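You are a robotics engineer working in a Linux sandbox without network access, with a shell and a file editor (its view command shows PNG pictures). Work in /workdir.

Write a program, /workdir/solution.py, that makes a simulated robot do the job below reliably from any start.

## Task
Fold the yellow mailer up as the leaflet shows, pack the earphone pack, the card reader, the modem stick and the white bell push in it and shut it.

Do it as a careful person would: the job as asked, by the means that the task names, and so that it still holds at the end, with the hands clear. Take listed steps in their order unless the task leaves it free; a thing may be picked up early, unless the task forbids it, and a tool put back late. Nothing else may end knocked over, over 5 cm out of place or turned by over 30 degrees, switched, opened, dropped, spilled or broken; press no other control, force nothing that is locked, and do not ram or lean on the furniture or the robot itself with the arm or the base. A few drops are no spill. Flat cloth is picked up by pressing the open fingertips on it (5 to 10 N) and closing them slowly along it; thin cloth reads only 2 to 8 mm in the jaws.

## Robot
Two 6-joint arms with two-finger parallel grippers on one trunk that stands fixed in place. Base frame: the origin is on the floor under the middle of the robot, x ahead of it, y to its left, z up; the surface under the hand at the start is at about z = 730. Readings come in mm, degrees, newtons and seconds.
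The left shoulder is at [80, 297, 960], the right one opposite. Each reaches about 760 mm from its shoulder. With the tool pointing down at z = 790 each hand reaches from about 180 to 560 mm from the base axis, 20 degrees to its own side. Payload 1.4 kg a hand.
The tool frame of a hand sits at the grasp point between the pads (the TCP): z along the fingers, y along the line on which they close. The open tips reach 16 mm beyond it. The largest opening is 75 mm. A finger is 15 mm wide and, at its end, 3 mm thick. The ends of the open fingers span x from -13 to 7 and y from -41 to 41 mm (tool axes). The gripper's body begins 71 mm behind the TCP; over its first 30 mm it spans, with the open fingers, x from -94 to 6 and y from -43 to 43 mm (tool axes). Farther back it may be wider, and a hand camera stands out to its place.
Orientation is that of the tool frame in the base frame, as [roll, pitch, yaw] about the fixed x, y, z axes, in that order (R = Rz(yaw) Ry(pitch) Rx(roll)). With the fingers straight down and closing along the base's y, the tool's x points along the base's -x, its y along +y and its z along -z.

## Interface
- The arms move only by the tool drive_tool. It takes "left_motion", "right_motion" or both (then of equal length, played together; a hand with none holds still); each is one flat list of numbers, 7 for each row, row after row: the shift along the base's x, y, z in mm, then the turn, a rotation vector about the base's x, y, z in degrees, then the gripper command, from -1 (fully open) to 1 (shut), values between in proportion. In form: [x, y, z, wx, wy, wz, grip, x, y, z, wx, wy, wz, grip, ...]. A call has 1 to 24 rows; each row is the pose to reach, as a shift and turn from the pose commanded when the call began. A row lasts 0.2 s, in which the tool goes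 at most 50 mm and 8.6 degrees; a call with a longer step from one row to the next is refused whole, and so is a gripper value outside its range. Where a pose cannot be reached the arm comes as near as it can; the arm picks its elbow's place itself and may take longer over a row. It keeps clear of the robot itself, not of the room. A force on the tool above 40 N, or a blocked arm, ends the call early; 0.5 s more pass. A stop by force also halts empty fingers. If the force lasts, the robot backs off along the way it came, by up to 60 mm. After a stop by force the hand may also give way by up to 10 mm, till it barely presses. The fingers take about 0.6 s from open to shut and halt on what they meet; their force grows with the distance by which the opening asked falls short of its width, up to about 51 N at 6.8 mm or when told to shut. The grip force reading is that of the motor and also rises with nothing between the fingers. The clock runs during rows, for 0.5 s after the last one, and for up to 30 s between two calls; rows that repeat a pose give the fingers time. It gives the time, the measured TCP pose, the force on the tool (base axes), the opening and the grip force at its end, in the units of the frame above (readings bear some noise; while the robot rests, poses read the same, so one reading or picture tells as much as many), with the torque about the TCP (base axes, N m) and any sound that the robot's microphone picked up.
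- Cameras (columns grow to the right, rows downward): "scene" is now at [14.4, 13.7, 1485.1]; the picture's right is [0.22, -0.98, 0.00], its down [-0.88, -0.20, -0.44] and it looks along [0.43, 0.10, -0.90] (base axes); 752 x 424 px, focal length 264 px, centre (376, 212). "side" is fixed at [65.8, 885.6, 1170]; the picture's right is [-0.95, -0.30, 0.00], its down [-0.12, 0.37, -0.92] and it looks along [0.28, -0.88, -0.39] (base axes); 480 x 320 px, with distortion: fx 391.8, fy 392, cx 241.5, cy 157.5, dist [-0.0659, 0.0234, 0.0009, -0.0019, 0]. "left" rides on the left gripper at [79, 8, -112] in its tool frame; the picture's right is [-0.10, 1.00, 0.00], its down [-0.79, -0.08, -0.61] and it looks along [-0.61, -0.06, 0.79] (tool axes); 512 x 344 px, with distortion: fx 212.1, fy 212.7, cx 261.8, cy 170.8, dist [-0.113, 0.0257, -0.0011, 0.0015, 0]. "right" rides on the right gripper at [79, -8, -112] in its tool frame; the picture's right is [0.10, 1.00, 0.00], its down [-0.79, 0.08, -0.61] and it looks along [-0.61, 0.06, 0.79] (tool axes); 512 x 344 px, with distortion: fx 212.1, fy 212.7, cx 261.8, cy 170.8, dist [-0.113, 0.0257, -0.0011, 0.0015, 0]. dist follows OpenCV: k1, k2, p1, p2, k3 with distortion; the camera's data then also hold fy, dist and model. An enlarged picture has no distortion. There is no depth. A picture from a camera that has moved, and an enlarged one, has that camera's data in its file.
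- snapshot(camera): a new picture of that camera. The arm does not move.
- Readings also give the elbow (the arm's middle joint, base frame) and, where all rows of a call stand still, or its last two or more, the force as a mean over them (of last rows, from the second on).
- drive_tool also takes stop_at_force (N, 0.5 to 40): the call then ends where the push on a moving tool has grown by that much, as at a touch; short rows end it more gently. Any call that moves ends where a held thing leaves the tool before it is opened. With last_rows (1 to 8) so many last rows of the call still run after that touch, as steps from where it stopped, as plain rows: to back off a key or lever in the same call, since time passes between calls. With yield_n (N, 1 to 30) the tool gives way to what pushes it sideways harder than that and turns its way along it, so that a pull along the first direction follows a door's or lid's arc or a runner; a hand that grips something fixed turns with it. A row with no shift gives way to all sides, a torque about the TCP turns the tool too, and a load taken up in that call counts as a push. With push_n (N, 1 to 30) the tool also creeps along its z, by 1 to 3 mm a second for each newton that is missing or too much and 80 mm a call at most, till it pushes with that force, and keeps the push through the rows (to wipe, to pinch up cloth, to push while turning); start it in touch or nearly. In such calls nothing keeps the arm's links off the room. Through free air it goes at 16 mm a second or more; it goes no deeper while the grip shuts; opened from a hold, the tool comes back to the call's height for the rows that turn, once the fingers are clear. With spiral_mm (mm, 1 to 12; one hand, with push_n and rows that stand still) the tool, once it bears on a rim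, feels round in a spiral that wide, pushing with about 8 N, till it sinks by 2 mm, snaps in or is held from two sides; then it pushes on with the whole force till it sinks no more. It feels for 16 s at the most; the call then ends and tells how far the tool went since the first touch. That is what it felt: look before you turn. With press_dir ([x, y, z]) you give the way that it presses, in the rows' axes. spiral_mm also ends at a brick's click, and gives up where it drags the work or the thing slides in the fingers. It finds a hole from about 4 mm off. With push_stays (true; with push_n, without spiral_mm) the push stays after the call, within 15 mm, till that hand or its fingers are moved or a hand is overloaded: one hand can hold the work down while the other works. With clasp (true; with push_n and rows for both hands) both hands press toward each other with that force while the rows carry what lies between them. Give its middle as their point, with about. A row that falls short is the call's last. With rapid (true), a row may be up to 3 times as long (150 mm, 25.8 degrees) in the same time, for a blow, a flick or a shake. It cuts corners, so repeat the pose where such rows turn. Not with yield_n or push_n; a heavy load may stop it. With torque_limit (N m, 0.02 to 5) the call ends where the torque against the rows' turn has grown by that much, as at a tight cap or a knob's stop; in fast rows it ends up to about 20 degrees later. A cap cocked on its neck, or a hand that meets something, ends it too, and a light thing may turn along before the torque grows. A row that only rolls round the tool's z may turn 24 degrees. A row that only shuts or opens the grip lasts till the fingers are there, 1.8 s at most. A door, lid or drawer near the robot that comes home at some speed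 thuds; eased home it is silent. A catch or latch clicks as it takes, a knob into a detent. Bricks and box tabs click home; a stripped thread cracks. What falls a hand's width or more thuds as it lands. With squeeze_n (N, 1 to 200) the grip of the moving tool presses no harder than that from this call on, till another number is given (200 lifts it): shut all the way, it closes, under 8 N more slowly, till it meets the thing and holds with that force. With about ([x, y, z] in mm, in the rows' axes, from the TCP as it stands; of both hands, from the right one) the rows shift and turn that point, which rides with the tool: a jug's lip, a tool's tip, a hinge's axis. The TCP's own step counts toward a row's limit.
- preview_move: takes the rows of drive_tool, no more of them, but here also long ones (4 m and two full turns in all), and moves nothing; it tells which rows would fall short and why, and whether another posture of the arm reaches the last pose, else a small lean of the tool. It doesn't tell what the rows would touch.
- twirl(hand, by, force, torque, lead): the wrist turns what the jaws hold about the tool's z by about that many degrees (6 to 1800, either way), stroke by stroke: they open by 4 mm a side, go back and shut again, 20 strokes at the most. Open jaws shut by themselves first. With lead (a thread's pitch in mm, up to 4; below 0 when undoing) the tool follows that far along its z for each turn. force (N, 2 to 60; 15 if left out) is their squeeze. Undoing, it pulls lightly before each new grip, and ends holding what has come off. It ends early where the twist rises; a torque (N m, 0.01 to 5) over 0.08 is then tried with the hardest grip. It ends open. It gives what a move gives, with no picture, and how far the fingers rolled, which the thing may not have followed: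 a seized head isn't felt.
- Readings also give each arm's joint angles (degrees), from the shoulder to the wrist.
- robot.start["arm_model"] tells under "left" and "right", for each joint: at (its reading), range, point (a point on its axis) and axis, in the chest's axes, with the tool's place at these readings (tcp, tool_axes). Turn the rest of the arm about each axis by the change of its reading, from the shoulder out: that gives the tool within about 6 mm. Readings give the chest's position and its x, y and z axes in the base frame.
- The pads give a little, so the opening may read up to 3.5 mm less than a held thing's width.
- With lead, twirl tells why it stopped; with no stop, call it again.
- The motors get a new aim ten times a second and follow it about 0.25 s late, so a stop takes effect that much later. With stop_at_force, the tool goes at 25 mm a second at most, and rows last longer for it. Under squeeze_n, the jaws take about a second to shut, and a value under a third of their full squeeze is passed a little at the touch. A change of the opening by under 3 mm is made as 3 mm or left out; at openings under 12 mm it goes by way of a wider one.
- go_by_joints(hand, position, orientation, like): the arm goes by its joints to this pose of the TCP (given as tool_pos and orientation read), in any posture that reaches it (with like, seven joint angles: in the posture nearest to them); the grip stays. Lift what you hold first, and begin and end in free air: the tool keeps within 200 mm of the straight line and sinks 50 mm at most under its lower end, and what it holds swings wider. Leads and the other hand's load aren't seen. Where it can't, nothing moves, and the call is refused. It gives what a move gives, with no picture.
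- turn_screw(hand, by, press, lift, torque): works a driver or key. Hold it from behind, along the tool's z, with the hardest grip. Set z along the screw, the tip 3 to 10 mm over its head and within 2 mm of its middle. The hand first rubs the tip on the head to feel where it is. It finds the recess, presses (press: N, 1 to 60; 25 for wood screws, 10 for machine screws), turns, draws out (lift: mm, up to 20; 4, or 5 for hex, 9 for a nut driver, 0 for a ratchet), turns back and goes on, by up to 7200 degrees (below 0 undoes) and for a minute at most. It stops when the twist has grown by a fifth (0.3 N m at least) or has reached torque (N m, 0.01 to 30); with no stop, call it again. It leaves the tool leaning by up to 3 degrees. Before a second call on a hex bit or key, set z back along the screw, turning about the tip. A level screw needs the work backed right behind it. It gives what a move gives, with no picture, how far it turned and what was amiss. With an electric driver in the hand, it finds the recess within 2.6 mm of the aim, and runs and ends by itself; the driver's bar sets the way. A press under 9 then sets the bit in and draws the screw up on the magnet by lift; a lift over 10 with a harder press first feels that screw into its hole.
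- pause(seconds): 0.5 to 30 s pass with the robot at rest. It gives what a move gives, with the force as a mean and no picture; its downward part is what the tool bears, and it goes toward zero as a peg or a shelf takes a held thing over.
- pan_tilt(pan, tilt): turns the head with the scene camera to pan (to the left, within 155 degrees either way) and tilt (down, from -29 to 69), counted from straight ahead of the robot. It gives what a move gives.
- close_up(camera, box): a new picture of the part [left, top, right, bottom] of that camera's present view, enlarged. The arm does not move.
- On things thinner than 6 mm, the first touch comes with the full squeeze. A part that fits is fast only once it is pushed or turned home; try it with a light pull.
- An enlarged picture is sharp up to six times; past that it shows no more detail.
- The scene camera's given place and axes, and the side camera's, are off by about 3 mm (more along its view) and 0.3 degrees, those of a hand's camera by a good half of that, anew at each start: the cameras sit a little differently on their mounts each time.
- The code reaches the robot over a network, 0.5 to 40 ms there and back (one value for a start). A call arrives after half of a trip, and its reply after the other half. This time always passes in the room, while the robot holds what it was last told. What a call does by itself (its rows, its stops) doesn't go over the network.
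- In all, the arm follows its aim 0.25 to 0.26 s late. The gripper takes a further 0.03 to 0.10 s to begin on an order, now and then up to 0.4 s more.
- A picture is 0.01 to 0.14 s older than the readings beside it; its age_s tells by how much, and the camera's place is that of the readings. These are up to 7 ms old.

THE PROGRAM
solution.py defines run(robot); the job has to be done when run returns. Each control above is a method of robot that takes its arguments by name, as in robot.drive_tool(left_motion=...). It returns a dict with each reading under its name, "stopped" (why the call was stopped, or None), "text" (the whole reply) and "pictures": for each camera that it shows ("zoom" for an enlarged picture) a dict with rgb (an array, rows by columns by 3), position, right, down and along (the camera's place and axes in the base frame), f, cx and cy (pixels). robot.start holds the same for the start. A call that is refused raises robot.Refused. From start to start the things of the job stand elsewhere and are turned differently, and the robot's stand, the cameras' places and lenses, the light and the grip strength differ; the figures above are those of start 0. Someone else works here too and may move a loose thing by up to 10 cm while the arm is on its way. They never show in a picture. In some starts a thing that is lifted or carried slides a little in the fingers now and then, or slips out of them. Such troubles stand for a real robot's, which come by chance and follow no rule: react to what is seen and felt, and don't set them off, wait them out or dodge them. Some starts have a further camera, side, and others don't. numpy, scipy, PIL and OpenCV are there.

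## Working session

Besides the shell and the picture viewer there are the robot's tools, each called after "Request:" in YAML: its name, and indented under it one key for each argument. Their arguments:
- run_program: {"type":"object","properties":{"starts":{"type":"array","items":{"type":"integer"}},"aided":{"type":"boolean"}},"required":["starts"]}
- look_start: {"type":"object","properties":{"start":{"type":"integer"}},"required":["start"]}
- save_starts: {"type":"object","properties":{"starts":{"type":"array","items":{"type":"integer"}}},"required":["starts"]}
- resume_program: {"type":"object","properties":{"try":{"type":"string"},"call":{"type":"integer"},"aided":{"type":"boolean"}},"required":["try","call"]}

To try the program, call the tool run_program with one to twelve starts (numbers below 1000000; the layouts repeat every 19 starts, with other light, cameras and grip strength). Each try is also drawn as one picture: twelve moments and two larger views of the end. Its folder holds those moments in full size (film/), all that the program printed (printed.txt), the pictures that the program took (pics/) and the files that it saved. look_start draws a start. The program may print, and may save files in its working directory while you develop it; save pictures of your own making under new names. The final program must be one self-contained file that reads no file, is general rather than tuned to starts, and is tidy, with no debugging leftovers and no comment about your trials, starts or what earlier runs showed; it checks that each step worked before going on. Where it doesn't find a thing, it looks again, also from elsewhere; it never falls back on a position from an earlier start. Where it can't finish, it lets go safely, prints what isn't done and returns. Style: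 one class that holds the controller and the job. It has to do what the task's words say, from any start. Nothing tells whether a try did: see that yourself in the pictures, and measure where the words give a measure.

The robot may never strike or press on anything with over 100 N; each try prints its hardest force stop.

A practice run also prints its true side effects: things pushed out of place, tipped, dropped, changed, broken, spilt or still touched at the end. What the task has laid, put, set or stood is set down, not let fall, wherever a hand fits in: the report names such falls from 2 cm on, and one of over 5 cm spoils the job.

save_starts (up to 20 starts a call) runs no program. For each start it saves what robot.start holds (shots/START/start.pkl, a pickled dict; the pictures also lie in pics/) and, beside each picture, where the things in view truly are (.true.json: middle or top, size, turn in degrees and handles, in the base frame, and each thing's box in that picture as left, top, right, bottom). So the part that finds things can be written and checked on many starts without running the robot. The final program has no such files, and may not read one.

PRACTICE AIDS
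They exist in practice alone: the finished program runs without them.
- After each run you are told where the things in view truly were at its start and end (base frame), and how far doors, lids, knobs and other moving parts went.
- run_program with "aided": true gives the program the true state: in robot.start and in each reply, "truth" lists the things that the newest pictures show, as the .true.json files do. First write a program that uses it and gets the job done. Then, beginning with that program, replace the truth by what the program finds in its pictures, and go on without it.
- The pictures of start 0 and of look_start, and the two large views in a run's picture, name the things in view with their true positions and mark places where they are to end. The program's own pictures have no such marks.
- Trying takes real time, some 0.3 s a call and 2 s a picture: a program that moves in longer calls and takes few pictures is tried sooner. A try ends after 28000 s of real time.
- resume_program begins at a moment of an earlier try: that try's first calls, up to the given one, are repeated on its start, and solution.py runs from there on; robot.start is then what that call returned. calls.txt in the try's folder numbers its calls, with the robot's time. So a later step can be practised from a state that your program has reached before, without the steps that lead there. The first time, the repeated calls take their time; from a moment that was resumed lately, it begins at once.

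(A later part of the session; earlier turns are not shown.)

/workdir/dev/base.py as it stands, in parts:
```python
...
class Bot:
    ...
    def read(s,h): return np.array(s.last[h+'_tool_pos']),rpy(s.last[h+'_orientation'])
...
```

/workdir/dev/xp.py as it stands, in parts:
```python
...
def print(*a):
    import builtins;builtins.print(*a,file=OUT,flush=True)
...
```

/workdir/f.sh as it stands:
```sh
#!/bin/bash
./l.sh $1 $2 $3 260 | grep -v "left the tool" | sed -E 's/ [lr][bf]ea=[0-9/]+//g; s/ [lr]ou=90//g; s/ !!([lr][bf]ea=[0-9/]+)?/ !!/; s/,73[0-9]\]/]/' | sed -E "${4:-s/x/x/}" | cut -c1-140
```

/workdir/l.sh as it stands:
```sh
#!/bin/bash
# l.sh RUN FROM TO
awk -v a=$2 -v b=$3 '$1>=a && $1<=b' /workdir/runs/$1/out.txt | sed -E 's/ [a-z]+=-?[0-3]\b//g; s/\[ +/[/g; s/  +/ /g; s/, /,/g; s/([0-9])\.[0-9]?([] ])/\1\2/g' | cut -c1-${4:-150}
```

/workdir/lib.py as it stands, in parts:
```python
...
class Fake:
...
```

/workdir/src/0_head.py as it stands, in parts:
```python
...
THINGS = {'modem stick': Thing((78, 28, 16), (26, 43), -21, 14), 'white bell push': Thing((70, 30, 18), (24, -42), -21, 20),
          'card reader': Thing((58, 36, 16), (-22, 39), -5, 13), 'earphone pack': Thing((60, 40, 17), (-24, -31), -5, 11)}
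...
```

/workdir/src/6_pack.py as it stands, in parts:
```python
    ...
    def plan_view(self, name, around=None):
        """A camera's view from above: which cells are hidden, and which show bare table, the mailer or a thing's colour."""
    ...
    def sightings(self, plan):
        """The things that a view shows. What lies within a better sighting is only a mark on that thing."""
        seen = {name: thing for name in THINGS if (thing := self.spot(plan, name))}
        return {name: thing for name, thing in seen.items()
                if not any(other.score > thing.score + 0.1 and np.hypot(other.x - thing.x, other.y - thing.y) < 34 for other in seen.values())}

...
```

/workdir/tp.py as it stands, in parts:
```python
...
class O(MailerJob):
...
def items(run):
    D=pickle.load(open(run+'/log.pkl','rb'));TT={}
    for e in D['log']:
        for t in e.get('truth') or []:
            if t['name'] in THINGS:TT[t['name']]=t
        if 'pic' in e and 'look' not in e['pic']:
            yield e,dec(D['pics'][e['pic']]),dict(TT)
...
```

```bash
cd /workdir && S='s/ [lr](in|to)=[0-9]+//g; s/ M\[.*//'; ./f.sh 078_start54 295 345 "$S" | grep -v look; echo; ./f.sh 078_start65 60 90 "$S"| grep -v look; ./f.sh 078_start65 375 402 "$S"| grep -v look; echo; ./f.sh 078_start73 366 425 "$S"| grep -v look; echo; ./f.sh 078_start75 44 70 "$S" | grep -v look; echo; ./f.sh 078_start68 60 90 "$S"| grep -v look; grep -c preview runs/078_start54/calls.txt
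```

```text
299 put l [28 40 10] F [-5 3 4] o28
305 packed m 0.74(452,44,90)e(1,0,-2) [29 57 -0 78]
307 packing the white bell push: the white bell push is out of reach
315 packing the white bell push: the white bell push is out of reach
323 packing the white bell push: the white bell push is out of reach
337 seen w 0.80(454,444,153)e(-4,-1,-1) 0.83(454,446,156)e(-4,1,2) [-27 0 27] 60.0
340 gripped l [44 440 6 ] F [-4 -2 0] o30

63 seen w 0.79(390,298,150)e(-3,-3,-2) 0.83(388,300,150)e(-5,-1,-2) [-30 0 27] 60.0
70 gripped l [-7 313 6] F [-1 -1 2] o30
87 seen w 0.78(358,312,159)e(-2,-3,0) 0.78(356,314,159)e(-4,-1,0) [-21 0 27] 60.0
375 == s4 t=556
381 seen m 0.82(588,288,153)e(1,-4,2) 0.80(586,290,150)e(-1,-2,-1) [-27 0 42] 58.0
384 gripped l [196 294 6] F [-4 -1 2] o28
399 seen m 0.77(538,308,144)e(1,-4,-3) 0.78(538,310,144)e(1,-2,-3) [-36 0 27] 58.0
402 gripped l [151 315 7] F [-3 0 2] o28

375 seen m 0.72(440,342,24)e(5,-2,0) 0.74(440,344,21)e(5,0,-3) [24 0 12] 58.0
378 gripped l [36 342 4] F [-3 -1 2] o0
378 packing the modem stick: the fingers closed beside the modem stick
390 seen m 0.71(454,278,24)e(8,0,0) 0.73(454,280,24)e(8,2,0) [24 0 12] 58.0
393 gripped l [51 277 3] F [-2 -1 2] o28
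394 HEARD thud
409 seen m 0.76(430,268,162)e(5,-5,1) 0.71(428,270,159)e(3,-3,-2) [-18 0 12] 58.0
413 gripped l [29 266 5] F [-3 0 0] o28
417 put l [28 41 10] F [-5 3 3] o28
423 packed m 0.75(448,48,93)e(4,-4,-1) [27 59 3 82]

49 seen m 0.78(448,308,129)e(4,-3,-1) 0.75(454,304,129)e(10,-7,-1) [-51 0 12] 58.0
52 gripped l [112 365 3] F [-2 0 1] o28
63 == s1 t=50
66 landed l [132 125 0] F [2 -1 5] o0
66 landed r [132 126 -0] F [1 1 7] o0
68 slid l [109 130 0] F [-5 3 9] o0
68 slid r [135 98 -1] F [2 -5 6] o0

67 seen c 0.77(498,-78,12)e(1,-2,-1) 0.76(500,-78,12)e(3,-2,-1) [-12 0 12] 66.0
70 gripped r [226 184 6] F [-3 2 1] o36
87 seen c 0.81(450,-52,3)e(0,-2,3) 0.81(450,-52,0)e(0,-2,0) [-3 0 12] 66.0
90 gripped r [173 170 5] F [-3 2 2] o36
14
```

```bash
cd /workdir && cat > /tmp/a.py <<'E'
exec(open('/workdir/tp.py').read().split('if __name__')[0])
s=O(Fake());ims=[]
for e,p,TT in items('runs/078_start54'):
    if e['n']>335:break
    s.now=e['now'];s.pic=p;s.pose=e['pose'];s.angles=e['angles'];plan=s.plan_view(e['camera'] or 'scene');seen=s.sightings(plan)
    print(e['pic'],' '.join('%s %.2f(%d,%d,%d)%s'%(n[0],g.score,g.x,g.y,g.yaw,'S'*(g.size!=THINGS[n].size)) for n,g in seen.items()))
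    if e['n'] in(306,):ims.append(p['rgb'])
cv2.imwrite('v/a.png',np.vstack(ims)[:,:,::-1])
E
python3 -W ignore /tmp/a.py; sed -n 304,337p runs/078_start54/calls.txt | cut -d' ' -f1,4 | tr '\n' ' '
```

```text
p032scene m 0.68(436,346,27) w 0.68(800,-284,165) c 0.70(448,-276,78) e 0.63(566,-300,159)
p033close 
p034scene m 0.68(436,346,27) w 0.67(800,-284,165) c 0.70(448,-276,78) e 0.62(566,-300,159)
p035close c 0.76(446,-274,75)
p036close c 0.72(446,-274,75) e 0.65(566,-300,159)
p037close m 0.74(436,346,27)
p038close c 0.72(446,-274,75) e 0.65(566,-300,159)
p039close 
p040scene m 0.68(436,346,27) w 0.67(800,-284,165) c 0.70(448,-276,78) e 0.63(566,-300,159)
p041close c 0.76(446,-274,75)
p042scene m 0.68(436,346,27) w 0.67(800,-284,165) c 0.70(448,-276,78) e 0.63(566,-300,159)
p047right c 0.75(446,-274,75) e 0.84(564,-296,153)
p060close c 0.81(476,-400,90) e 0.65(566,-300,159)
p262close m 0.73(436,346,27)
p280left m 0.72(396,304,24)
p285left m 0.77(370,276,27)
p290left m 0.75(368,276,24)
p305close m 0.74(452,44,90)
p306close 
p307scene m 0.61(452,46,96) w 0.67(800,-284,165) c 0.75(476,-400,93) e 0.63(566,-300,159)
p314close 
p315scene m 0.61(452,46,96) w 0.67(800,-284,165) c 0.74(476,-400,93) e 0.62(566,-300,159)
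p322close 
p323scene m 0.61(452,46,96) c 0.74(476,-400,93) e 0.63(566,-300,159)
p330close 
p331scene m 0.62(452,44,96) w 0.67(800,-284,165) c 0.75(476,-400,93) e 0.63(566,-300,159)
p332left w 0.80(454,444,153)
304 close_up 305 close_up 306 close_up 307 snapshot 308 drive_tool 309 drive_tool 310 drive_tool 311 drive_tool 312 drive_tool 313 close_up 314 close_up 315 snapshot 316 drive_tool 317 drive_tool 318 drive_tool 319 drive_tool 320 drive_tool 321 close_up 322 close_up 323 snapshot 324 drive_tool 325 drive_tool 326 drive_tool 327 drive_tool 328 drive_tool 329 close_up 330 close_up 331 snapshot 332 snapshot 333 preview_move 334 preview_move 335 drive_tool 336 drive_tool 337 snapshot 
```

```bash
cd /workdir && cat src/0_head.py src/1_motion.py src/2_vision.py
```

```text
"""Fold the yellow mailer, pack the four things in it and shut it.

Lengths are in mm, angles in degrees, forces in N. The mailer's own frame has its origin on the table
under the middle of the base, x toward the lid and y to the left. Moves are written for the left hand
and mirrored for the right one.
"""
import contextlib
import itertools
import re
from collections import namedtuple

import cv2
import numpy as np
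from scipy.spatial.transform import Rotation

LEFT, RIGHT = 'left', 'right'
HANDS = (LEFT, RIGHT)
SIDE = {LEFT: 1, RIGHT: -1}
OTHER = {LEFT: RIGHT, RIGHT: LEFT}
TABLE = 730.0
CARD = 3.0
FULL = 75.0
TABS = 2
WORK_POSE = np.array([372.0, 0, 0])
SHUTTING_POSE = np.array([408.0, 0, 0])
OWN_BODY = np.array([[168, 430, 875], [168, -430, 875], [60, -430, 875], [60, 430, 875.0]])
LINK = np.vstack([np.eye(3), -np.eye(3)]) * 55
GRIPPER = np.array([(x, side * y, z) for side in (1, -1) for x, y, z in
                    ((0, 45, 20), (-98, 70, -45), (10, 70, -45), (-98, 45, -105), (98, 25, -95), (98, 25, -130), (-44, 40, -200))])
# What a pixel shows: no mailer, a face, a cut edge or a step in shading; and the cost of drawing one where another is seen.
BARE, FACE, CUT, STEP, HIDDEN = range(5)
MISMATCH = np.array([[0, 1, 0.5, 1], [1, 0, 0.8, 0.6], [0.8, 0.5, 0, 0.3], [1, 0.1, 0.4, 0]])
DOWN = np.diag([-1.0, 1.0, -1.0])

JOINT_LOW = np.array([-146, -86, 36, -86, 4, -116.0])
JOINT_HIGH = np.array([171, 116, 173, 86, 176, 116.0])
ELBOW_SPARE = np.array([0, 0, 8, 0, 0, 0.0])
JOINT_HOME = np.array([0, 0, 90, 90, 90, 0.0])
JOINT_POINTS = np.array([[60, 0, 919.1], [80, 0, 960], [80, 0, 1224], [325, 0, 1284], [364.5, 0, 1210], [325, 0, 1174.7]])
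STIFFNESS = np.array([80, 75, 80, 20, 20, 20.0])
STICTION = np.array([0.24, 0.74, 0.57, 0.48, 0.44, 0.48])
ARM_PRIOR = np.array([3] * 6 + [6, 6, 3] + [2.5] * 3 + [0.5, 0.5, 0.7])

# A fingertip's place: point, the tool's rotation, opening, the tip's shift along the jaws, push.
Aim = namedtuple('Aim', 'point rotation opening shift force')
Panel = namedtuple('Panel', 'parent hinge axis outline')
# A fold: a point on the crease, and the way that the flap points at 0 and at 90 degrees.
Fold = namedtuple('Fold', 'point outward up')
# A thing's length, width and height; the middle of its near side in the box; the hand's tilt from the lid and its lean.
Thing = namedtuple('Thing', 'size place tilt lean')
Sighting = namedtuple('Sighting', 'score x y yaw size')
X, Y, Z = np.eye(3)

THINGS = {'modem stick': Thing((78, 28, 16), (26, 43), -21, 14), 'white bell push': Thing((70, 30, 18), (24, -42), -21, 20),
          'card reader': Thing((58, 36, 16), (-22, 39), -5, 13), 'earphone pack': Thing((60, 40, 17), (-24, -31), -5, 11)}
CELL = 2.0
PLAN = np.arange(40, 880, CELL), np.arange(-700, 700, CELL)
PLAN_HEIGHT = 10


def rot(vector):
    return cv2.Rodrigues(np.radians(np.array(vector, float)))[0]


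def rx(angle):
    return rot([angle, 0, 0])


def ry(angle):
    return rot([0, angle, 0])


def rz(angle):
    return rot([0, 0, angle])


def rotvec(matrix):
    return np.degrees(Rotation.from_matrix(matrix).as_rotvec())


def sin(angle):
    return np.sin(np.radians(angle))


def cos(angle):
    return np.cos(np.radians(angle))


def unit(vector):
    return vector / max(np.linalg.norm(vector), 1e-6)


def between(a, b, part):
    """The aim that lies this part of the way from one aim to another."""
    turn = rot(part * rotvec(b.rotation @ a.rotation.T)) @ a.rotation
    return Aim(*[u + part * (v - u) for u, v in zip(a, b)])._replace(rotation=turn)


def chain(hand, joints):
    """The tool's place and rotation, and a point on each joint's axis and that axis."""
    side = SIDE[hand]
    homes = JOINT_POINTS + [0, 300 * side, 0]
    directions = np.array([[0, 0, -side], [0, 1, 0], [0, 1, 0], [0, 1, 0], [side, 0, 0], [0, 0, side]], float)
    turn, shift, points, axes = np.eye(3), np.zeros(3), [], []
    for home, direction, angle in zip(homes, directions, joints - JOINT_HOME):
        points.append(turn @ home + shift)
        axes.append(turn @ direction)
        step = rot(direction * angle)
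        shift = shift + turn @ (home - step @ home)
        turn = turn @ step
    return turn @ [281, 300 * side, 1043.7] + shift, turn @ DOWN, np.array(points), np.array(axes)


def inverse(hand, point, rotation, tip, joints):
    """Joint angles near the given ones that bring a tip of the tool to a point. At a joint's limit the tool leans."""
    for _ in range(40):
        at, turn, points, axes = chain(hand, joints)
        at = at + turn @ tip
        miss = np.r_[point - at, 25 * np.radians(rotvec(rotation @ turn.T))]
        jacobian = np.vstack([np.cross(axes, at - points).T, 25 * axes.T])
        for _ in range(2):
            step = np.degrees(np.linalg.solve(jacobian.T @ jacobian + 4 * np.eye(6), jacobian.T @ miss))
            jacobian[:, np.where(step < 0, joints <= JOINT_LOW, joints >= JOINT_HIGH)] = 0
        if np.abs(step).max() < 0.005:
            break
        joints = np.clip(joints + step * min(1, 15 / np.abs(step).max()), JOINT_LOW, JOINT_HIGH)
    return joints


def arm_errors(hand, joints, camera=False):
    """How joint offsets, a shifted base, a shifted camera and a tilted base displace and turn the tool or its camera."""
    at, turn, points, axes = chain(hand, joints)
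    shift = np.hstack([np.radians(np.cross(axes, at - points).T), np.eye(3), camera * turn,
                       np.radians(np.cross(np.eye(3), at - points[0]).T)])
    return np.vstack([shift, np.hstack([axes.T, np.zeros((3, 6)), np.eye(3)])])


def mailer_panels():
    """The flat blank as a tree of hinged panels."""
    def mirrored(outline):
        return [(x, -y) for x, y in reversed(outline)]

    def both(outline):
        return outline + mirrored(outline)

    panels = {
        'base': Panel(None, (0, 0), (1, 0), both([(-61.5, 98.2), (61.5, 98.2)])),
        'front': Panel('base', (-61.5, 0), (0, 1), both(
            [(-113.5, 2), (-115, 5.6), (-118.6, 9.2), (-124.3, 11), (-124.3, 95.3), (-61.5, 95.3)])),
        'back': Panel('base', (61.5, 0), (0, -1), both([(61.5, 95.3), (124.5, 95.3)])),
        'lid': Panel('back', (124.5, 0), (0, -1), both([(124.5, 87.7), (243.5, 87.7)])),
        'flap': Panel('lid', (243.5, 0), (0, -1), both(
            [(243.5, 82.3), (279, 82.3), (287.5, 80.5), (294.5, 76), (299, 69), (300.8, 60.5)])),
    }
    for hand, side in SIDE.items():
        for name, parent, y, outline in (
                ('front ear', 'front', 95.3,
                 [(-122.3, 95.3), (-120.3, 127), (-106.5, 152.3), (-69, 152.3), (-64.3, 148), (-64.3, 95.3)]),
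                ('back ear', 'back', 95.3,
                 [(64.5, 95.3), (64.5, 148), (69, 152.3), (106.5, 152.3), (120.5, 127), (122.3, 95.3)]),
                ('wing', 'lid', 87.7, [(127, 87.7), (128.7, 96), (132.8, 105), (140, 114), (152, 125), (165, 133.5),
                                       (178, 140.7), (218.8, 140.7), (237.4, 87.7)]),
                ('outer', 'base', 98.2,
                 [(-61.5, 98.2), (-63.2, 104), (-63.2, 161.5), (63.2, 161.5), (63.2, 104), (61.5, 98.2)]),
                ('top', hand + ' outer', 161.5, [(-58.8, 161.5), (-58.6, 168.3), (58.6, 168.3), (58.8, 161.5)]),
                ('inner', hand + ' top', 168.3, [(-58.6, 168.3), (-55.7, 229), (55.7, 229), (58.6, 168.3)])):
            panels[f'{hand} {name}'] = Panel(parent, (0, y * side), (side, 0), outline if side > 0 else mirrored(outline))
    return {name: panel._replace(outline=np.array(panel.outline, float)) for name, panel in panels.items()}


PANELS = mailer_panels()


def panel_frames(pose, angles):
    """For each panel the rotation and shift that take the flat blank's points to the base frame."""
    frames = {'base': (rz(pose[2]), np.array([pose[0], pose[1], TABLE + CARD / 2]))}
    for name, panel in PANELS.items():
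        if panel.parent:
            turn, shift = frames[panel.parent]
            fold, hinge = rot(np.r_[panel.axis, 0] * angles.get(name, 0)), np.r_[panel.hinge, 0]
            frames[name] = turn @ fold, shift + turn @ (hinge - fold @ hinge)
    return frames


def on_flap(fold, angle, radius, gap=0.0):
    """A point on a turned flap's outer face or a gap off it, and the ways along the flap and into the fold."""
    along = cos(angle) * fold.outward + sin(angle) * fold.up
    inward = cos(angle) * fold.up - sin(angle) * fold.outward
    return fold.point + radius * along - (CARD / 2 + gap) * inward, along, inward


SIDE_FOLD = Fold(np.array([0, 98.2, CARD / 2]), Y, Z)


def wall_fold(end, y):
    """The front (-1) or back (1) wall's fold."""
    return Fold(np.array([61.5 * end, y, CARD / 2]), end * X, Z)


def base_fold(y):
    """The back crease, with the base as the part that turns."""
    return wall_fold(1, y)._replace(outward=-X)


def lid_fold(y):
    return Fold(np.array([61.5, y, 64.5]), Z, -X)


def flap_fold(lid, y):
    return Fold(*on_flap(lid_fold(y), lid, 119, -CARD / 2))


def ear_fold(end, wall, height):
    point, _, inward = on_flap(wall_fold(end, 95.3), wall, height, -CARD / 2)
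    return Fold(point, Y, inward)


def wing_fold(lid, height):
    point, _, inward = on_flap(lid_fold(87.7), lid, height, -CARD / 2)
    return Fold(point, Y, inward)


def inside(outline, points):
    a, b, x, y = outline, np.roll(outline, -1, 0), points[..., :1], points[..., 1:2]
    with np.errstate(all='ignore'):
        crossing = a[:, 0] + (y - a[:, 1]) * (b[:, 0] - a[:, 0]) / (b[:, 1] - a[:, 1])
        return (((a[:, 1] > y) != (b[:, 1] > y)) & (x < crossing)).sum(-1) % 2 == 1


def rim(outline, step):
    """Points along an outline, each with its outward direction."""
    after = np.roll(outline, -1, 0)
    sense = np.sign(np.sum(outline[:, 0] * after[:, 1] - outline[:, 1] * after[:, 0]))
    rows = []
    for a, b in zip(outline, after):
        length = np.linalg.norm(b - a)
        count, (x, y) = int(round(length / step)), sense * (b - a) / length
        rows += [np.r_[a + (b - a) * (i + 0.5) / count, y, -x] for i in range(count)]
    return np.array(rows)


def blank_rim(step):
    """The same for the outer edge of the whole flat blank, without the tabs."""
    rows = np.vstack([rim(panel.outline, step) for panel in PANELS.values()])
    for reach in (1.5, 5.5):
        rows = rows[~np.any([inside(p.outline, rows[:, :2] + reach * rows[:, 2:]) for p in PANELS.values()], 0)]
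    return rows[~((np.abs(rows[:, 1]) > 228) & (np.abs(np.abs(rows[:, 0]) - 32) < 14))]


def project(picture, points):
    offset = points - picture['position']
    depth = offset @ picture['along']
    depth = np.where(depth > 5, depth, np.nan)
    x, y = offset @ picture['right'] / depth, offset @ picture['down'] / depth
    if picture.get('dist') is not None:
        k1, k2, p1, p2, k3 = picture['dist']
        r = x * x + y * y
        gain = 1 + k1 * r + k2 * r * r + k3 * r ** 3
        x, y = x * gain + 2 * p1 * x * y + p2 * (r + 2 * x * x), y * gain + p1 * (r + 2 * y * y) + 2 * p2 * x * y
    return np.stack([picture['cx'] + picture['f'] * x, picture['cy'] + picture.get('fy', picture['f']) * y], -1) - 0.5


def displaced(picture, change, about):
    """The picture with its camera shifted by change[:3] and turned by change[3:] about a point."""
    turn = rot(change[3:])
    axes = {key: turn @ picture[key] for key in ('right', 'down', 'along')}
    return {**picture, **axes, 'position': about + change[:3] + turn @ (picture['position'] - about)}


def sample(image, pixels):
    pixels = np.nan_to_num(pixels, nan=-9).astype(np.float32)
    return cv2.remap(image, pixels[..., 0], pixels[..., 1], cv2.INTER_LINEAR,
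                     borderMode=cv2.BORDER_CONSTANT, borderValue=(np.nan,) * 4)


def side_states(hand):
    """How a side may be at rest: from flat, over sprung back by more or less, to latched."""
    states = [dict(zip((f'{hand} outer', f'{hand} top', f'{hand} inner'), angles)) for angles in
              ((0, 0, 0), (18, 0, 0), (40, 0, 0), (50, 20, 5), (52, 22, 52), (51, 41, 67), (90, 88, 92))]
    return states[:-1] + [states[-1] | dict.fromkeys(('front', 'back', f'{hand} front ear', f'{hand} back ear'), 90)]


def cut_edges(name):
    """Which sides of a panel's outline are cut, not creased."""
    outline = PANELS[name].outline
    middles = (outline + np.roll(outline, -1, 0)) / 2
    creases = [panel for other, panel in PANELS.items() if panel.parent and name in (other, panel.parent)]
    return np.all([np.abs((middles - panel.hinge) @ panel.axis[::-1]) > 0.1 for panel in creases], 0)


CUTS = {name: cut_edges(name) for name in PANELS}
LAYERS = sorted(PANELS, key=lambda name: 'base outer front back lid flap ear top inner wing'.index(name.split()[-1]))


def drawing(picture, pose, angles):
    """What each pixel would show of the mailer. Panels seen from inside go first, in the order of their layers."""
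    frames, faces = panel_frames(pose, angles), []
    for layer, name in enumerate(LAYERS):
        turn, shift = frames[name]
        facing = np.sign((picture['position'] - shift) @ turn[:, 2])
        outline = PANELS[name].outline @ turn[:, :2].T + shift
        faces.append((-facing, facing * layer, name, outline[:, None] + np.outer([facing, -facing], CARD / 2 * turn[:, 2])))
    faces.sort()
    pixels = (16 * project(picture, np.vstack([face[-1] for face in faces]))).astype(np.int32)
    kinds = np.full(picture['rgb'].shape[:2], BARE, np.uint8)
    for *_, name, corners in faces:
        ends, pixels = pixels[:len(corners)], pixels[len(corners):]
        cv2.fillPoly(kinds, list(np.hstack([ends, np.vstack([ends[1:], ends[:1]])[:, ::-1]])[CUTS[name]]), CUT, shift=4)
        cv2.fillPoly(kinds, [ends[:, 0].copy()], FACE, shift=4)
        cv2.polylines(kinds, [ends[:, 0].copy()], True, STEP, shift=4)
    return kinds


def misfit(picture, pose, angles):
    """Roughly the number of pixels that speak against this state of the mailer."""
    return np.sum(MISMATCH * cv2.calcHist([drawing(picture, pose, angles), picture['kinds']], [0, 1], None, [4, 4], [0, 4, 0, 4]))


def corners_of(thing):
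    box = np.array(list(itertools.product((-0.5, 0.5), (-0.5, 0.5), (0, 1)))) * thing.size
    return box @ rz(thing.yaw).T + [thing.x, thing.y, TABLE]


def on_plan(camera, points):
    """The outline that these points cover in the view from above, in sixteenths of a cell."""
    rays = points - camera
    spots = camera + rays * (TABLE + PLAN_HEIGHT - camera[2]) / rays[:, 2:]
    return cv2.convexHull(np.int32(16 * (spots[:, 1::-1] - [PLAN[1][0], PLAN[0][0]]) / CELL))


def clearance(aim, points):
    """Roughly how far the nearest of the points is from the fingers, the gripper's body, its camera and the wrist."""
    x, y, z = ((points - aim.point) @ aim.rotation).T
    out = np.abs(y) - aim.opening / 2
    parts = ([z, -z - 62, x - 7, 0.6 * z - 0.8 * x - 6, -out, out - 3 + 0.37 * z],
             [z + 62, -z - 140, x - 7, -x - 94, out - 28], [z + 113, -z - 143, x - 94, -x, np.abs(y) - 22],
             [z + 145, np.hypot(x + 44, y) - 75])
< truncated lines 339-495 >
...and: rows.get(hand, [(*held[hand], self.aims[hand].opening)] * len(turned)) for hand in HANDS}
                played, resumed = played - 1, resumed + 1
            rows = {hand: path[played:] for hand, path in rows.items()}

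    def parked(self, hand):
        return self.aim(hand, (300, 400, 170), (0, 0, 10), FULL, pose=np.zeros(3))

    def rest_exactly(self, hand):
        """Park by an absolute move, which also settles what the robot takes as its commanded pose."""
        aim = self.parked(hand)
        place, turn = self.order(hand, aim)
        self.call('go_by_joints', hand=hand, position=place.tolist(),
                  orientation=Rotation.from_matrix(turn).as_euler('xyz', degrees=True).tolist())
        self.aims[hand], self.ordered[hand] = aim, (place, turn)
        self.adrift.discard(hand)

    # ------------------------------------------------------------------ seeing

    @staticmethod
    def with_colours(picture):
        picture = {key: np.array(value) if isinstance(value, list) else value for key, value in picture.items()}
        smooth = cv2.GaussianBlur(picture['rgb'].astype(np.float32), (0, 0), 0.7)
        yellow = (smooth[..., 0] + smooth[..., 1]) / 2 - smooth[..., 2]
        overexposure = np.interp(smooth[..., 1], [170, 235, 255], [1, 1.4, 2.4]).astype(np.float32)
        chroma = overexposure * yellow / (smooth.mean(2) + 12)
        face = (chroma > 0.6) & (smooth[..., 1] > 0.55 * smooth[..., 0])
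        return {**picture, 'smooth': smooth, 'yellow': yellow, 'chroma': chroma, 'value': smooth.max(2), 'face': face}

    def snapshot(self, camera):
        return self.with_colours(self.call('snapshot', camera=camera)['pictures'][camera])

    def trued(self, camera):
        """A picture with its camera where it has been found to be."""
        picture = self.snapshot(camera)
        if camera not in HANDS:
            return displaced(picture, self.scene_error, picture['position'])
        error = arm_errors(camera, self.read_joints(camera), camera=True) @ self.arm[camera]
        return displaced(picture, error, self.read_tool(camera)[0])

    def enlarged(self, points):
        """A close picture from the head of the part of the table that holds these points."""
        pixels = project(self.scene, points)
        size = np.array(self.scene['rgb'].shape[1::-1])
        half = size * min(0.5, np.max(np.ptp(pixels, axis=0) / 2 / size))
        middle = np.clip((pixels.min(0) + pixels.max(0)) / 2, half, size - half)
        box = np.r_[middle - half, middle + half].round().astype(int).tolist()
        picture = self.with_colours(self.call('close_up', camera='scene', box=box)['pictures']['zoom'])
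        return displaced(picture, self.scene_error, picture['position'])

    @staticmethod
    def from_above(picture, layer, xs, ys, height):
        grid = np.stack([*np.meshgrid(xs, ys, indexing='ij'), np.full((len(xs), len(ys)), TABLE + height)], -1)
        return sample(picture[layer], project(picture, grid))

    def find_blank(self, picture):
        """The flat blank's rough pose, by matching its shape with what is yellow."""
        cell, half = 5.0, 66
        xs, ys = np.arange(-250, 1000, cell), np.arange(-700, 700, cell)
        chroma, value = (np.nan_to_num(self.from_above(picture, layer, xs, ys, CARD)) for layer in ('chroma', 'value'))
        seen = np.where((chroma > 0.42) & (value > 90), 1, np.where(value > 70, -1, -0.2)).astype(np.float32)
        found = []
        for yaw in range(-90, 91, 3):
            shape = np.zeros((2 * half + 1,) * 2, np.uint8)
            for panel in PANELS.values():
                corners = panel.outline @ rz(yaw)[:2, :2].T / cell + half
                cv2.fillPoly(shape, [(corners[:, ::-1] * 16).astype(np.int32)], 1, shift=4)
            template = 2 * shape.astype(np.float32) - cv2.dilate(shape, np.ones((9, 9), np.uint8))
            _, score, _, (column, row) = cv2.minMaxLoc(cv2.matchTemplate(seen, template, cv2.TM_CCORR))
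            found.append((score / shape.sum(), xs[row + half], ys[column + half], yaw))
        score, *pose = max(found)
        return np.array(pose) if score > 0.5 else None

    @staticmethod
    def yellow_edges(picture, pixels, normals, reach):
        """How far along each normal the yellow ends, and whether it does."""
        steps = np.arange(-reach - 3, reach + 3.01, 0.5)
        lines = pixels[:, None] + steps[None, :, None] * normals[:, None]
        yellow, chroma, value = (sample(picture[layer], lines) for layer in ('yellow', 'chroma', 'value'))
        slope, steps = np.nan_to_num(yellow[:, 5:-7] - yellow[:, 7:-5]), steps[6:-6]
        border = (chroma[:, :-12] > 0.42) & (chroma[:, 12:] < 0.25) & (value[:, 12:] > 0.35 * value[:, :-12])
        score = np.where(border, slope, 0) * np.exp(-0.5 * (steps / (reach + 1)) ** 2)
        best, rows = score.argmax(1), np.arange(len(pixels))
        found = (score[rows, best] > 8) & (best > 0) & (best < len(steps) - 1)
        best = np.clip(best, 1, len(steps) - 2)
        before, peak, after = (slope[rows, best + k] for k in (-1, 0, 1))
        fine = np.clip((before - after) / 2 / np.minimum(before - 2 * peak + after, -1e-6), -1, 1)
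        return steps[best] + fine / 2, found

    def fit_flat(self, picture, model, spread, reaches):
        """Fit the flat blank's edge. model(x) gives the camera and the pose; returns x, its information, the points met."""
        edge = blank_rim(5)
        points, outward = np.c_[edge[:, :2], np.full(len(edge), CARD)], np.c_[edge[:, 2:], np.zeros(len(edge))]

        def pixels(x, shift=0):
            camera, pose = model(x)
            return project(camera, (points + shift) @ rz(pose[2]).T + [pose[0], pose[1], TABLE])

        x, prior = np.zeros(len(spread)), np.diag(np.array(spread, float) ** -2)
        for reach in reaches:
            at = pixels(x)
            normals = (pixels(x, np.cross([0, 0, 1], outward)) - at)[:, ::-1] * [1, -1]
            normals *= (np.sign(np.sum((pixels(x, outward) - at) * normals, 1)) / np.linalg.norm(normals, axis=1))[:, None]
            gaps, found = self.yellow_edges(picture, at, normals, reach)
            jacobian = np.stack([np.sum((pixels(x + 0.05 * e) - at) * normals, 1) / 0.05 for e in np.eye(len(x))], 1)[found]
            gaps, step = gaps[found], np.zeros(len(x))
            for _ in range(6):
                weights = 1 / (1 + ((gaps - jacobian @ step) / (0.2 * reach + 0.2)) ** 2) / (0.25 * reach + 0.5) ** 2
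                information = jacobian.T @ (jacobian * weights[:, None]) + prior
                step = np.linalg.solve(information, jacobian.T @ (weights * gaps) - prior @ x)
            x = x + step
        return x, information, int(np.sum(np.abs(gaps - jacobian @ step) < 1))

    def survey(self):
        """Find the flat blank and make it the mark that the head camera is trued by."""
        for pan, tilt in ((0, 62), (15, 55), (-15, 55)):
            self.call('pan_tilt', pan=pan, tilt=tilt)
            self.scene, self.scene_error = self.snapshot('scene'), np.zeros(6)
            rough = self.find_blank(self.scene)
            if rough is None:
                continue
            edge = blank_rim(20)
            picture = self.enlarged(np.c_[edge[:, :2] + 30 * edge[:, 2:], np.zeros(len(edge))] @ rz(rough[2]).T
                                    + [rough[0], rough[1], TABLE])
            x, _, met = self.fit_flat(picture, lambda x: (displaced(picture, x[3:], picture['position']), rough + x[:3]),
                                      [30, 30, 10, 3, 3, 4, 0.4, 0.4, 0.4], (16, 10, 6, 4, 2, 2))
            if met > 120:
                self.pose, self.scene_error = rough + x[:3], x[3:]
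                self.ignore_decoys()
                return
        raise Unfinished('the mailer was not found')

    def ignore_decoys(self):
        """Blank out the robot's own body and whatever else is yellow, such as the drawings on the leaflet."""
        picture = displaced(self.scene, self.scene_error, self.scene['position'])
        apart = cv2.dilate(drawing(picture, self.pose, self.angles), np.ones((11, 11))) == BARE
        self.ignored = cv2.dilate(np.uint8(apart & picture['face']), np.ones((5, 5)))
        cv2.fillPoly(self.ignored, [project(picture, OWN_BODY).astype(np.int32)], 1)

    def calibrate(self):
        """Learn from the hand cameras' views of the flat blank where the hands really are."""
        views = [((330, 50, 60), (-90, 0, 35)), ((400, 90, 60), (0, 10, 30)), ((440, 70, 90), (-70, 10, 20)),
                 ((350, 60, 70), (-30, -10, 0)), ((300, 230, 70), (-50, 0, 10)), ((380, 200, 70), (-15, 45, 30)),
                 ((470, 220, 80), (-100, -10, 25)), ((290, 210, 90), (-5, 12, 0))]
        seen = {hand: [] for hand in HANDS}
        middle = np.array([0, self.pose[1] / 2, 0])
        for index in range(len(views)):
            self.move({hand: self.aim(hand, *views[(index + 4 * (hand == RIGHT)) % len(views)], FULL, pose=middle)
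                       for hand in HANDS}, speed=2, wait=1)
            for hand in HANDS:
                picture, joints, place = self.snapshot(hand), self.read_joints(hand), self.read_tool(hand)[0]
                errors = arm_errors(hand, joints, camera=True)
                guess = errors @ self.arm[hand]
                x, information, met = self.fit_flat(picture, lambda x: (displaced(picture, guess + x, place), self.pose),
                                                    [15] * 3 + [5] * 3, (30, 20, 12, 8, 5, 3, 2, 2))
                self.note('view', hand, index, guess + x, x, met)
                if met > 50:
                    noise = 0.3 * np.linalg.inv(information) + np.diag([1.0] * 3 + [0.25] * 3) ** 2
                    seen[hand].append((errors, guess + x, np.linalg.inv(noise)))
                    self.arm[hand] = self.fit_arm(seen[hand])
        for hand in HANDS:
            if len(seen[hand]) < 4:
                raise Unfinished(f'the {hand} hand camera does not show the mailer')

    @staticmethod
    def fit_arm(views):
        weights = np.ones(len(views))
        for _ in range(5):
            normal = sum(k * a.T @ w @ a for k, (a, y, w) in zip(weights, views)) + np.diag(ARM_PRIOR ** -2.0)
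            fit = np.linalg.solve(normal, sum(k * a.T @ w @ y for k, (a, y, w) in zip(weights, views)))
            weights = [1 / (1 + (y - a @ fit) @ w @ (y - a @ fit) / 30) for a, y, w in views]
        return fit

    def with_kinds(self, picture):
        """Sort the pixels by what they show of the mailer."""
        face = picture['face']
        step = cv2.morphologyEx(np.log(picture['value'] + 20), cv2.MORPH_GRADIENT, np.ones((3, 3))) > 0.13
        dull = (picture['chroma'] > -0.03) | (picture['value'] < 45)
        near = cv2.dilate(face.astype(np.uint8), np.ones((9, 9))) > 0
        kinds = np.select([face & step, face, dull & near], [STEP, FACE, CUT], BARE).astype(np.uint8)
        views = displaced(self.scene, self.scene_error, self.scene['position']), picture
        warp = cv2.getPerspectiveTransform(*(np.float32(project(view, OWN_BODY)) for view in views))
        kinds[cv2.warpPerspective(self.ignored, warp, kinds.shape[::-1]) > 0] = HIDDEN
        return {**picture, 'kinds': kinds}

    def fit_mailer(self, picture):
        """The pose and fold angles that explain the picture best, and the part of the mailer that is not seen there.

        What is hidden stays as expected.
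        """
        expected = {**dict(zip(('x', 'y', 'yaw'), self.pose)), **self.angles}

        def cost(state):
            surprise = sum(np.log1p(((state[name] - angle) / 6) ** 2) for name, angle in self.angles.items())
            return misfit(picture, (state['x'], state['y'], state['yaw']), state) + 15 * surprise

        def jump(state, changes):
            return min([state] + [state | change for change in changes], key=cost)

        def descend(state, ways, steps):
            least = cost(state)
            for step, way, sign in itertools.product(steps, ways, (1, -1)):
                while True:
                    tried = state | {name: state[name] + sign * step * part for name, part in way.items()}
                    if not -9 < tried['lid'] < 93 or (value := cost(tried)) >= least:
                        break
                    state, least = tried, value
            return state

        def loose(state):
            folded = [hand for hand in HANDS if state[f'{hand} outer'] > 30]
            sprung = [f'{hand} {part}' for hand in folded for part in ('outer', 'inner') if state[f'{hand} outer'] < 80]
            ears = [f'{hand} {wall} ear' for hand in HANDS for wall in ('front', 'back') if hand not in folded]
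            walls = ['back', 'front', 'lid'][:2 + (state['back'] > 50)]
            return walls + sprung + ears if sprung + ears else ['lid', 'flap', 'left wing', 'right wing']

        shifts = [{'x': 1}, {'y': 1}, {'yaw': 0.5}]
        guesses = [[{}] + side_states(hand)[::6] * int(30 < expected[f'{hand} outer'] < 80) for hand in HANDS]
        state = min((descend(expected | left | right, shifts, (24, 12, 6)) for left, right in itertools.product(*guesses)), key=cost)
        for steps in ((24, 12, 6, 3), (4, 2), (2, 1, 0.5)):
            state = descend(state, shifts, steps)
            for hand in HANDS:
                if expected[f'{hand} top']:
                    state = jump(state, side_states(hand))
            for name in loose(state):
                if not name.endswith(('outer', 'inner')):
                    state = jump(state, [{name: angle} for angle in range(0, 94 if name == 'lid' else 106, 3)])
            if 'flap' in loose(state):
                state = jump(state, [{'lid': lid, 'flap': flap} for lid in range(0, 91, 6) for flap in range(-40, 91, 10)])
                trades = [{'lid': 1, 'flap': 2}, {'lid': 1, 'flap': -2}, {'x': 1, 'lid': 0.5}]
            else:
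                trades = [{'x': 1, 'front': -1, 'back': 0.3}] + [{'back': 1, 'lid': -1.4}] * ('lid' in loose(state))
            state = descend(state, shifts + [{name: 1} for name in loose(state)] + trades, steps[-3:])
        pose = np.array([state.pop(name) for name in ('x', 'y', 'yaw')])
        return pose, state, np.mean(picture['kinds'][drawing(picture, pose, state) == FACE] == BARE)

    def look(self):
        """See how the mailer lies and how far each of its flaps is folded."""
        for margin in (55, 160, 55):
            corners = np.vstack([PANELS[name].outline @ turn[:, :2].T + shift
                                 for name, (turn, shift) in panel_frames(self.pose, self.angles).items()])
            picture = self.enlarged(np.vstack([corners + margin * (X + Y), corners - margin * (X + Y)]))
            pose, self.angles, doubt = self.fit_mailer(self.with_kinds(picture))
            moved, self.pose = np.linalg.norm(pose - self.pose), pose
            self.note('look', picture, doubt)
            if moved < 50 and doubt < 0.25:
                return
```

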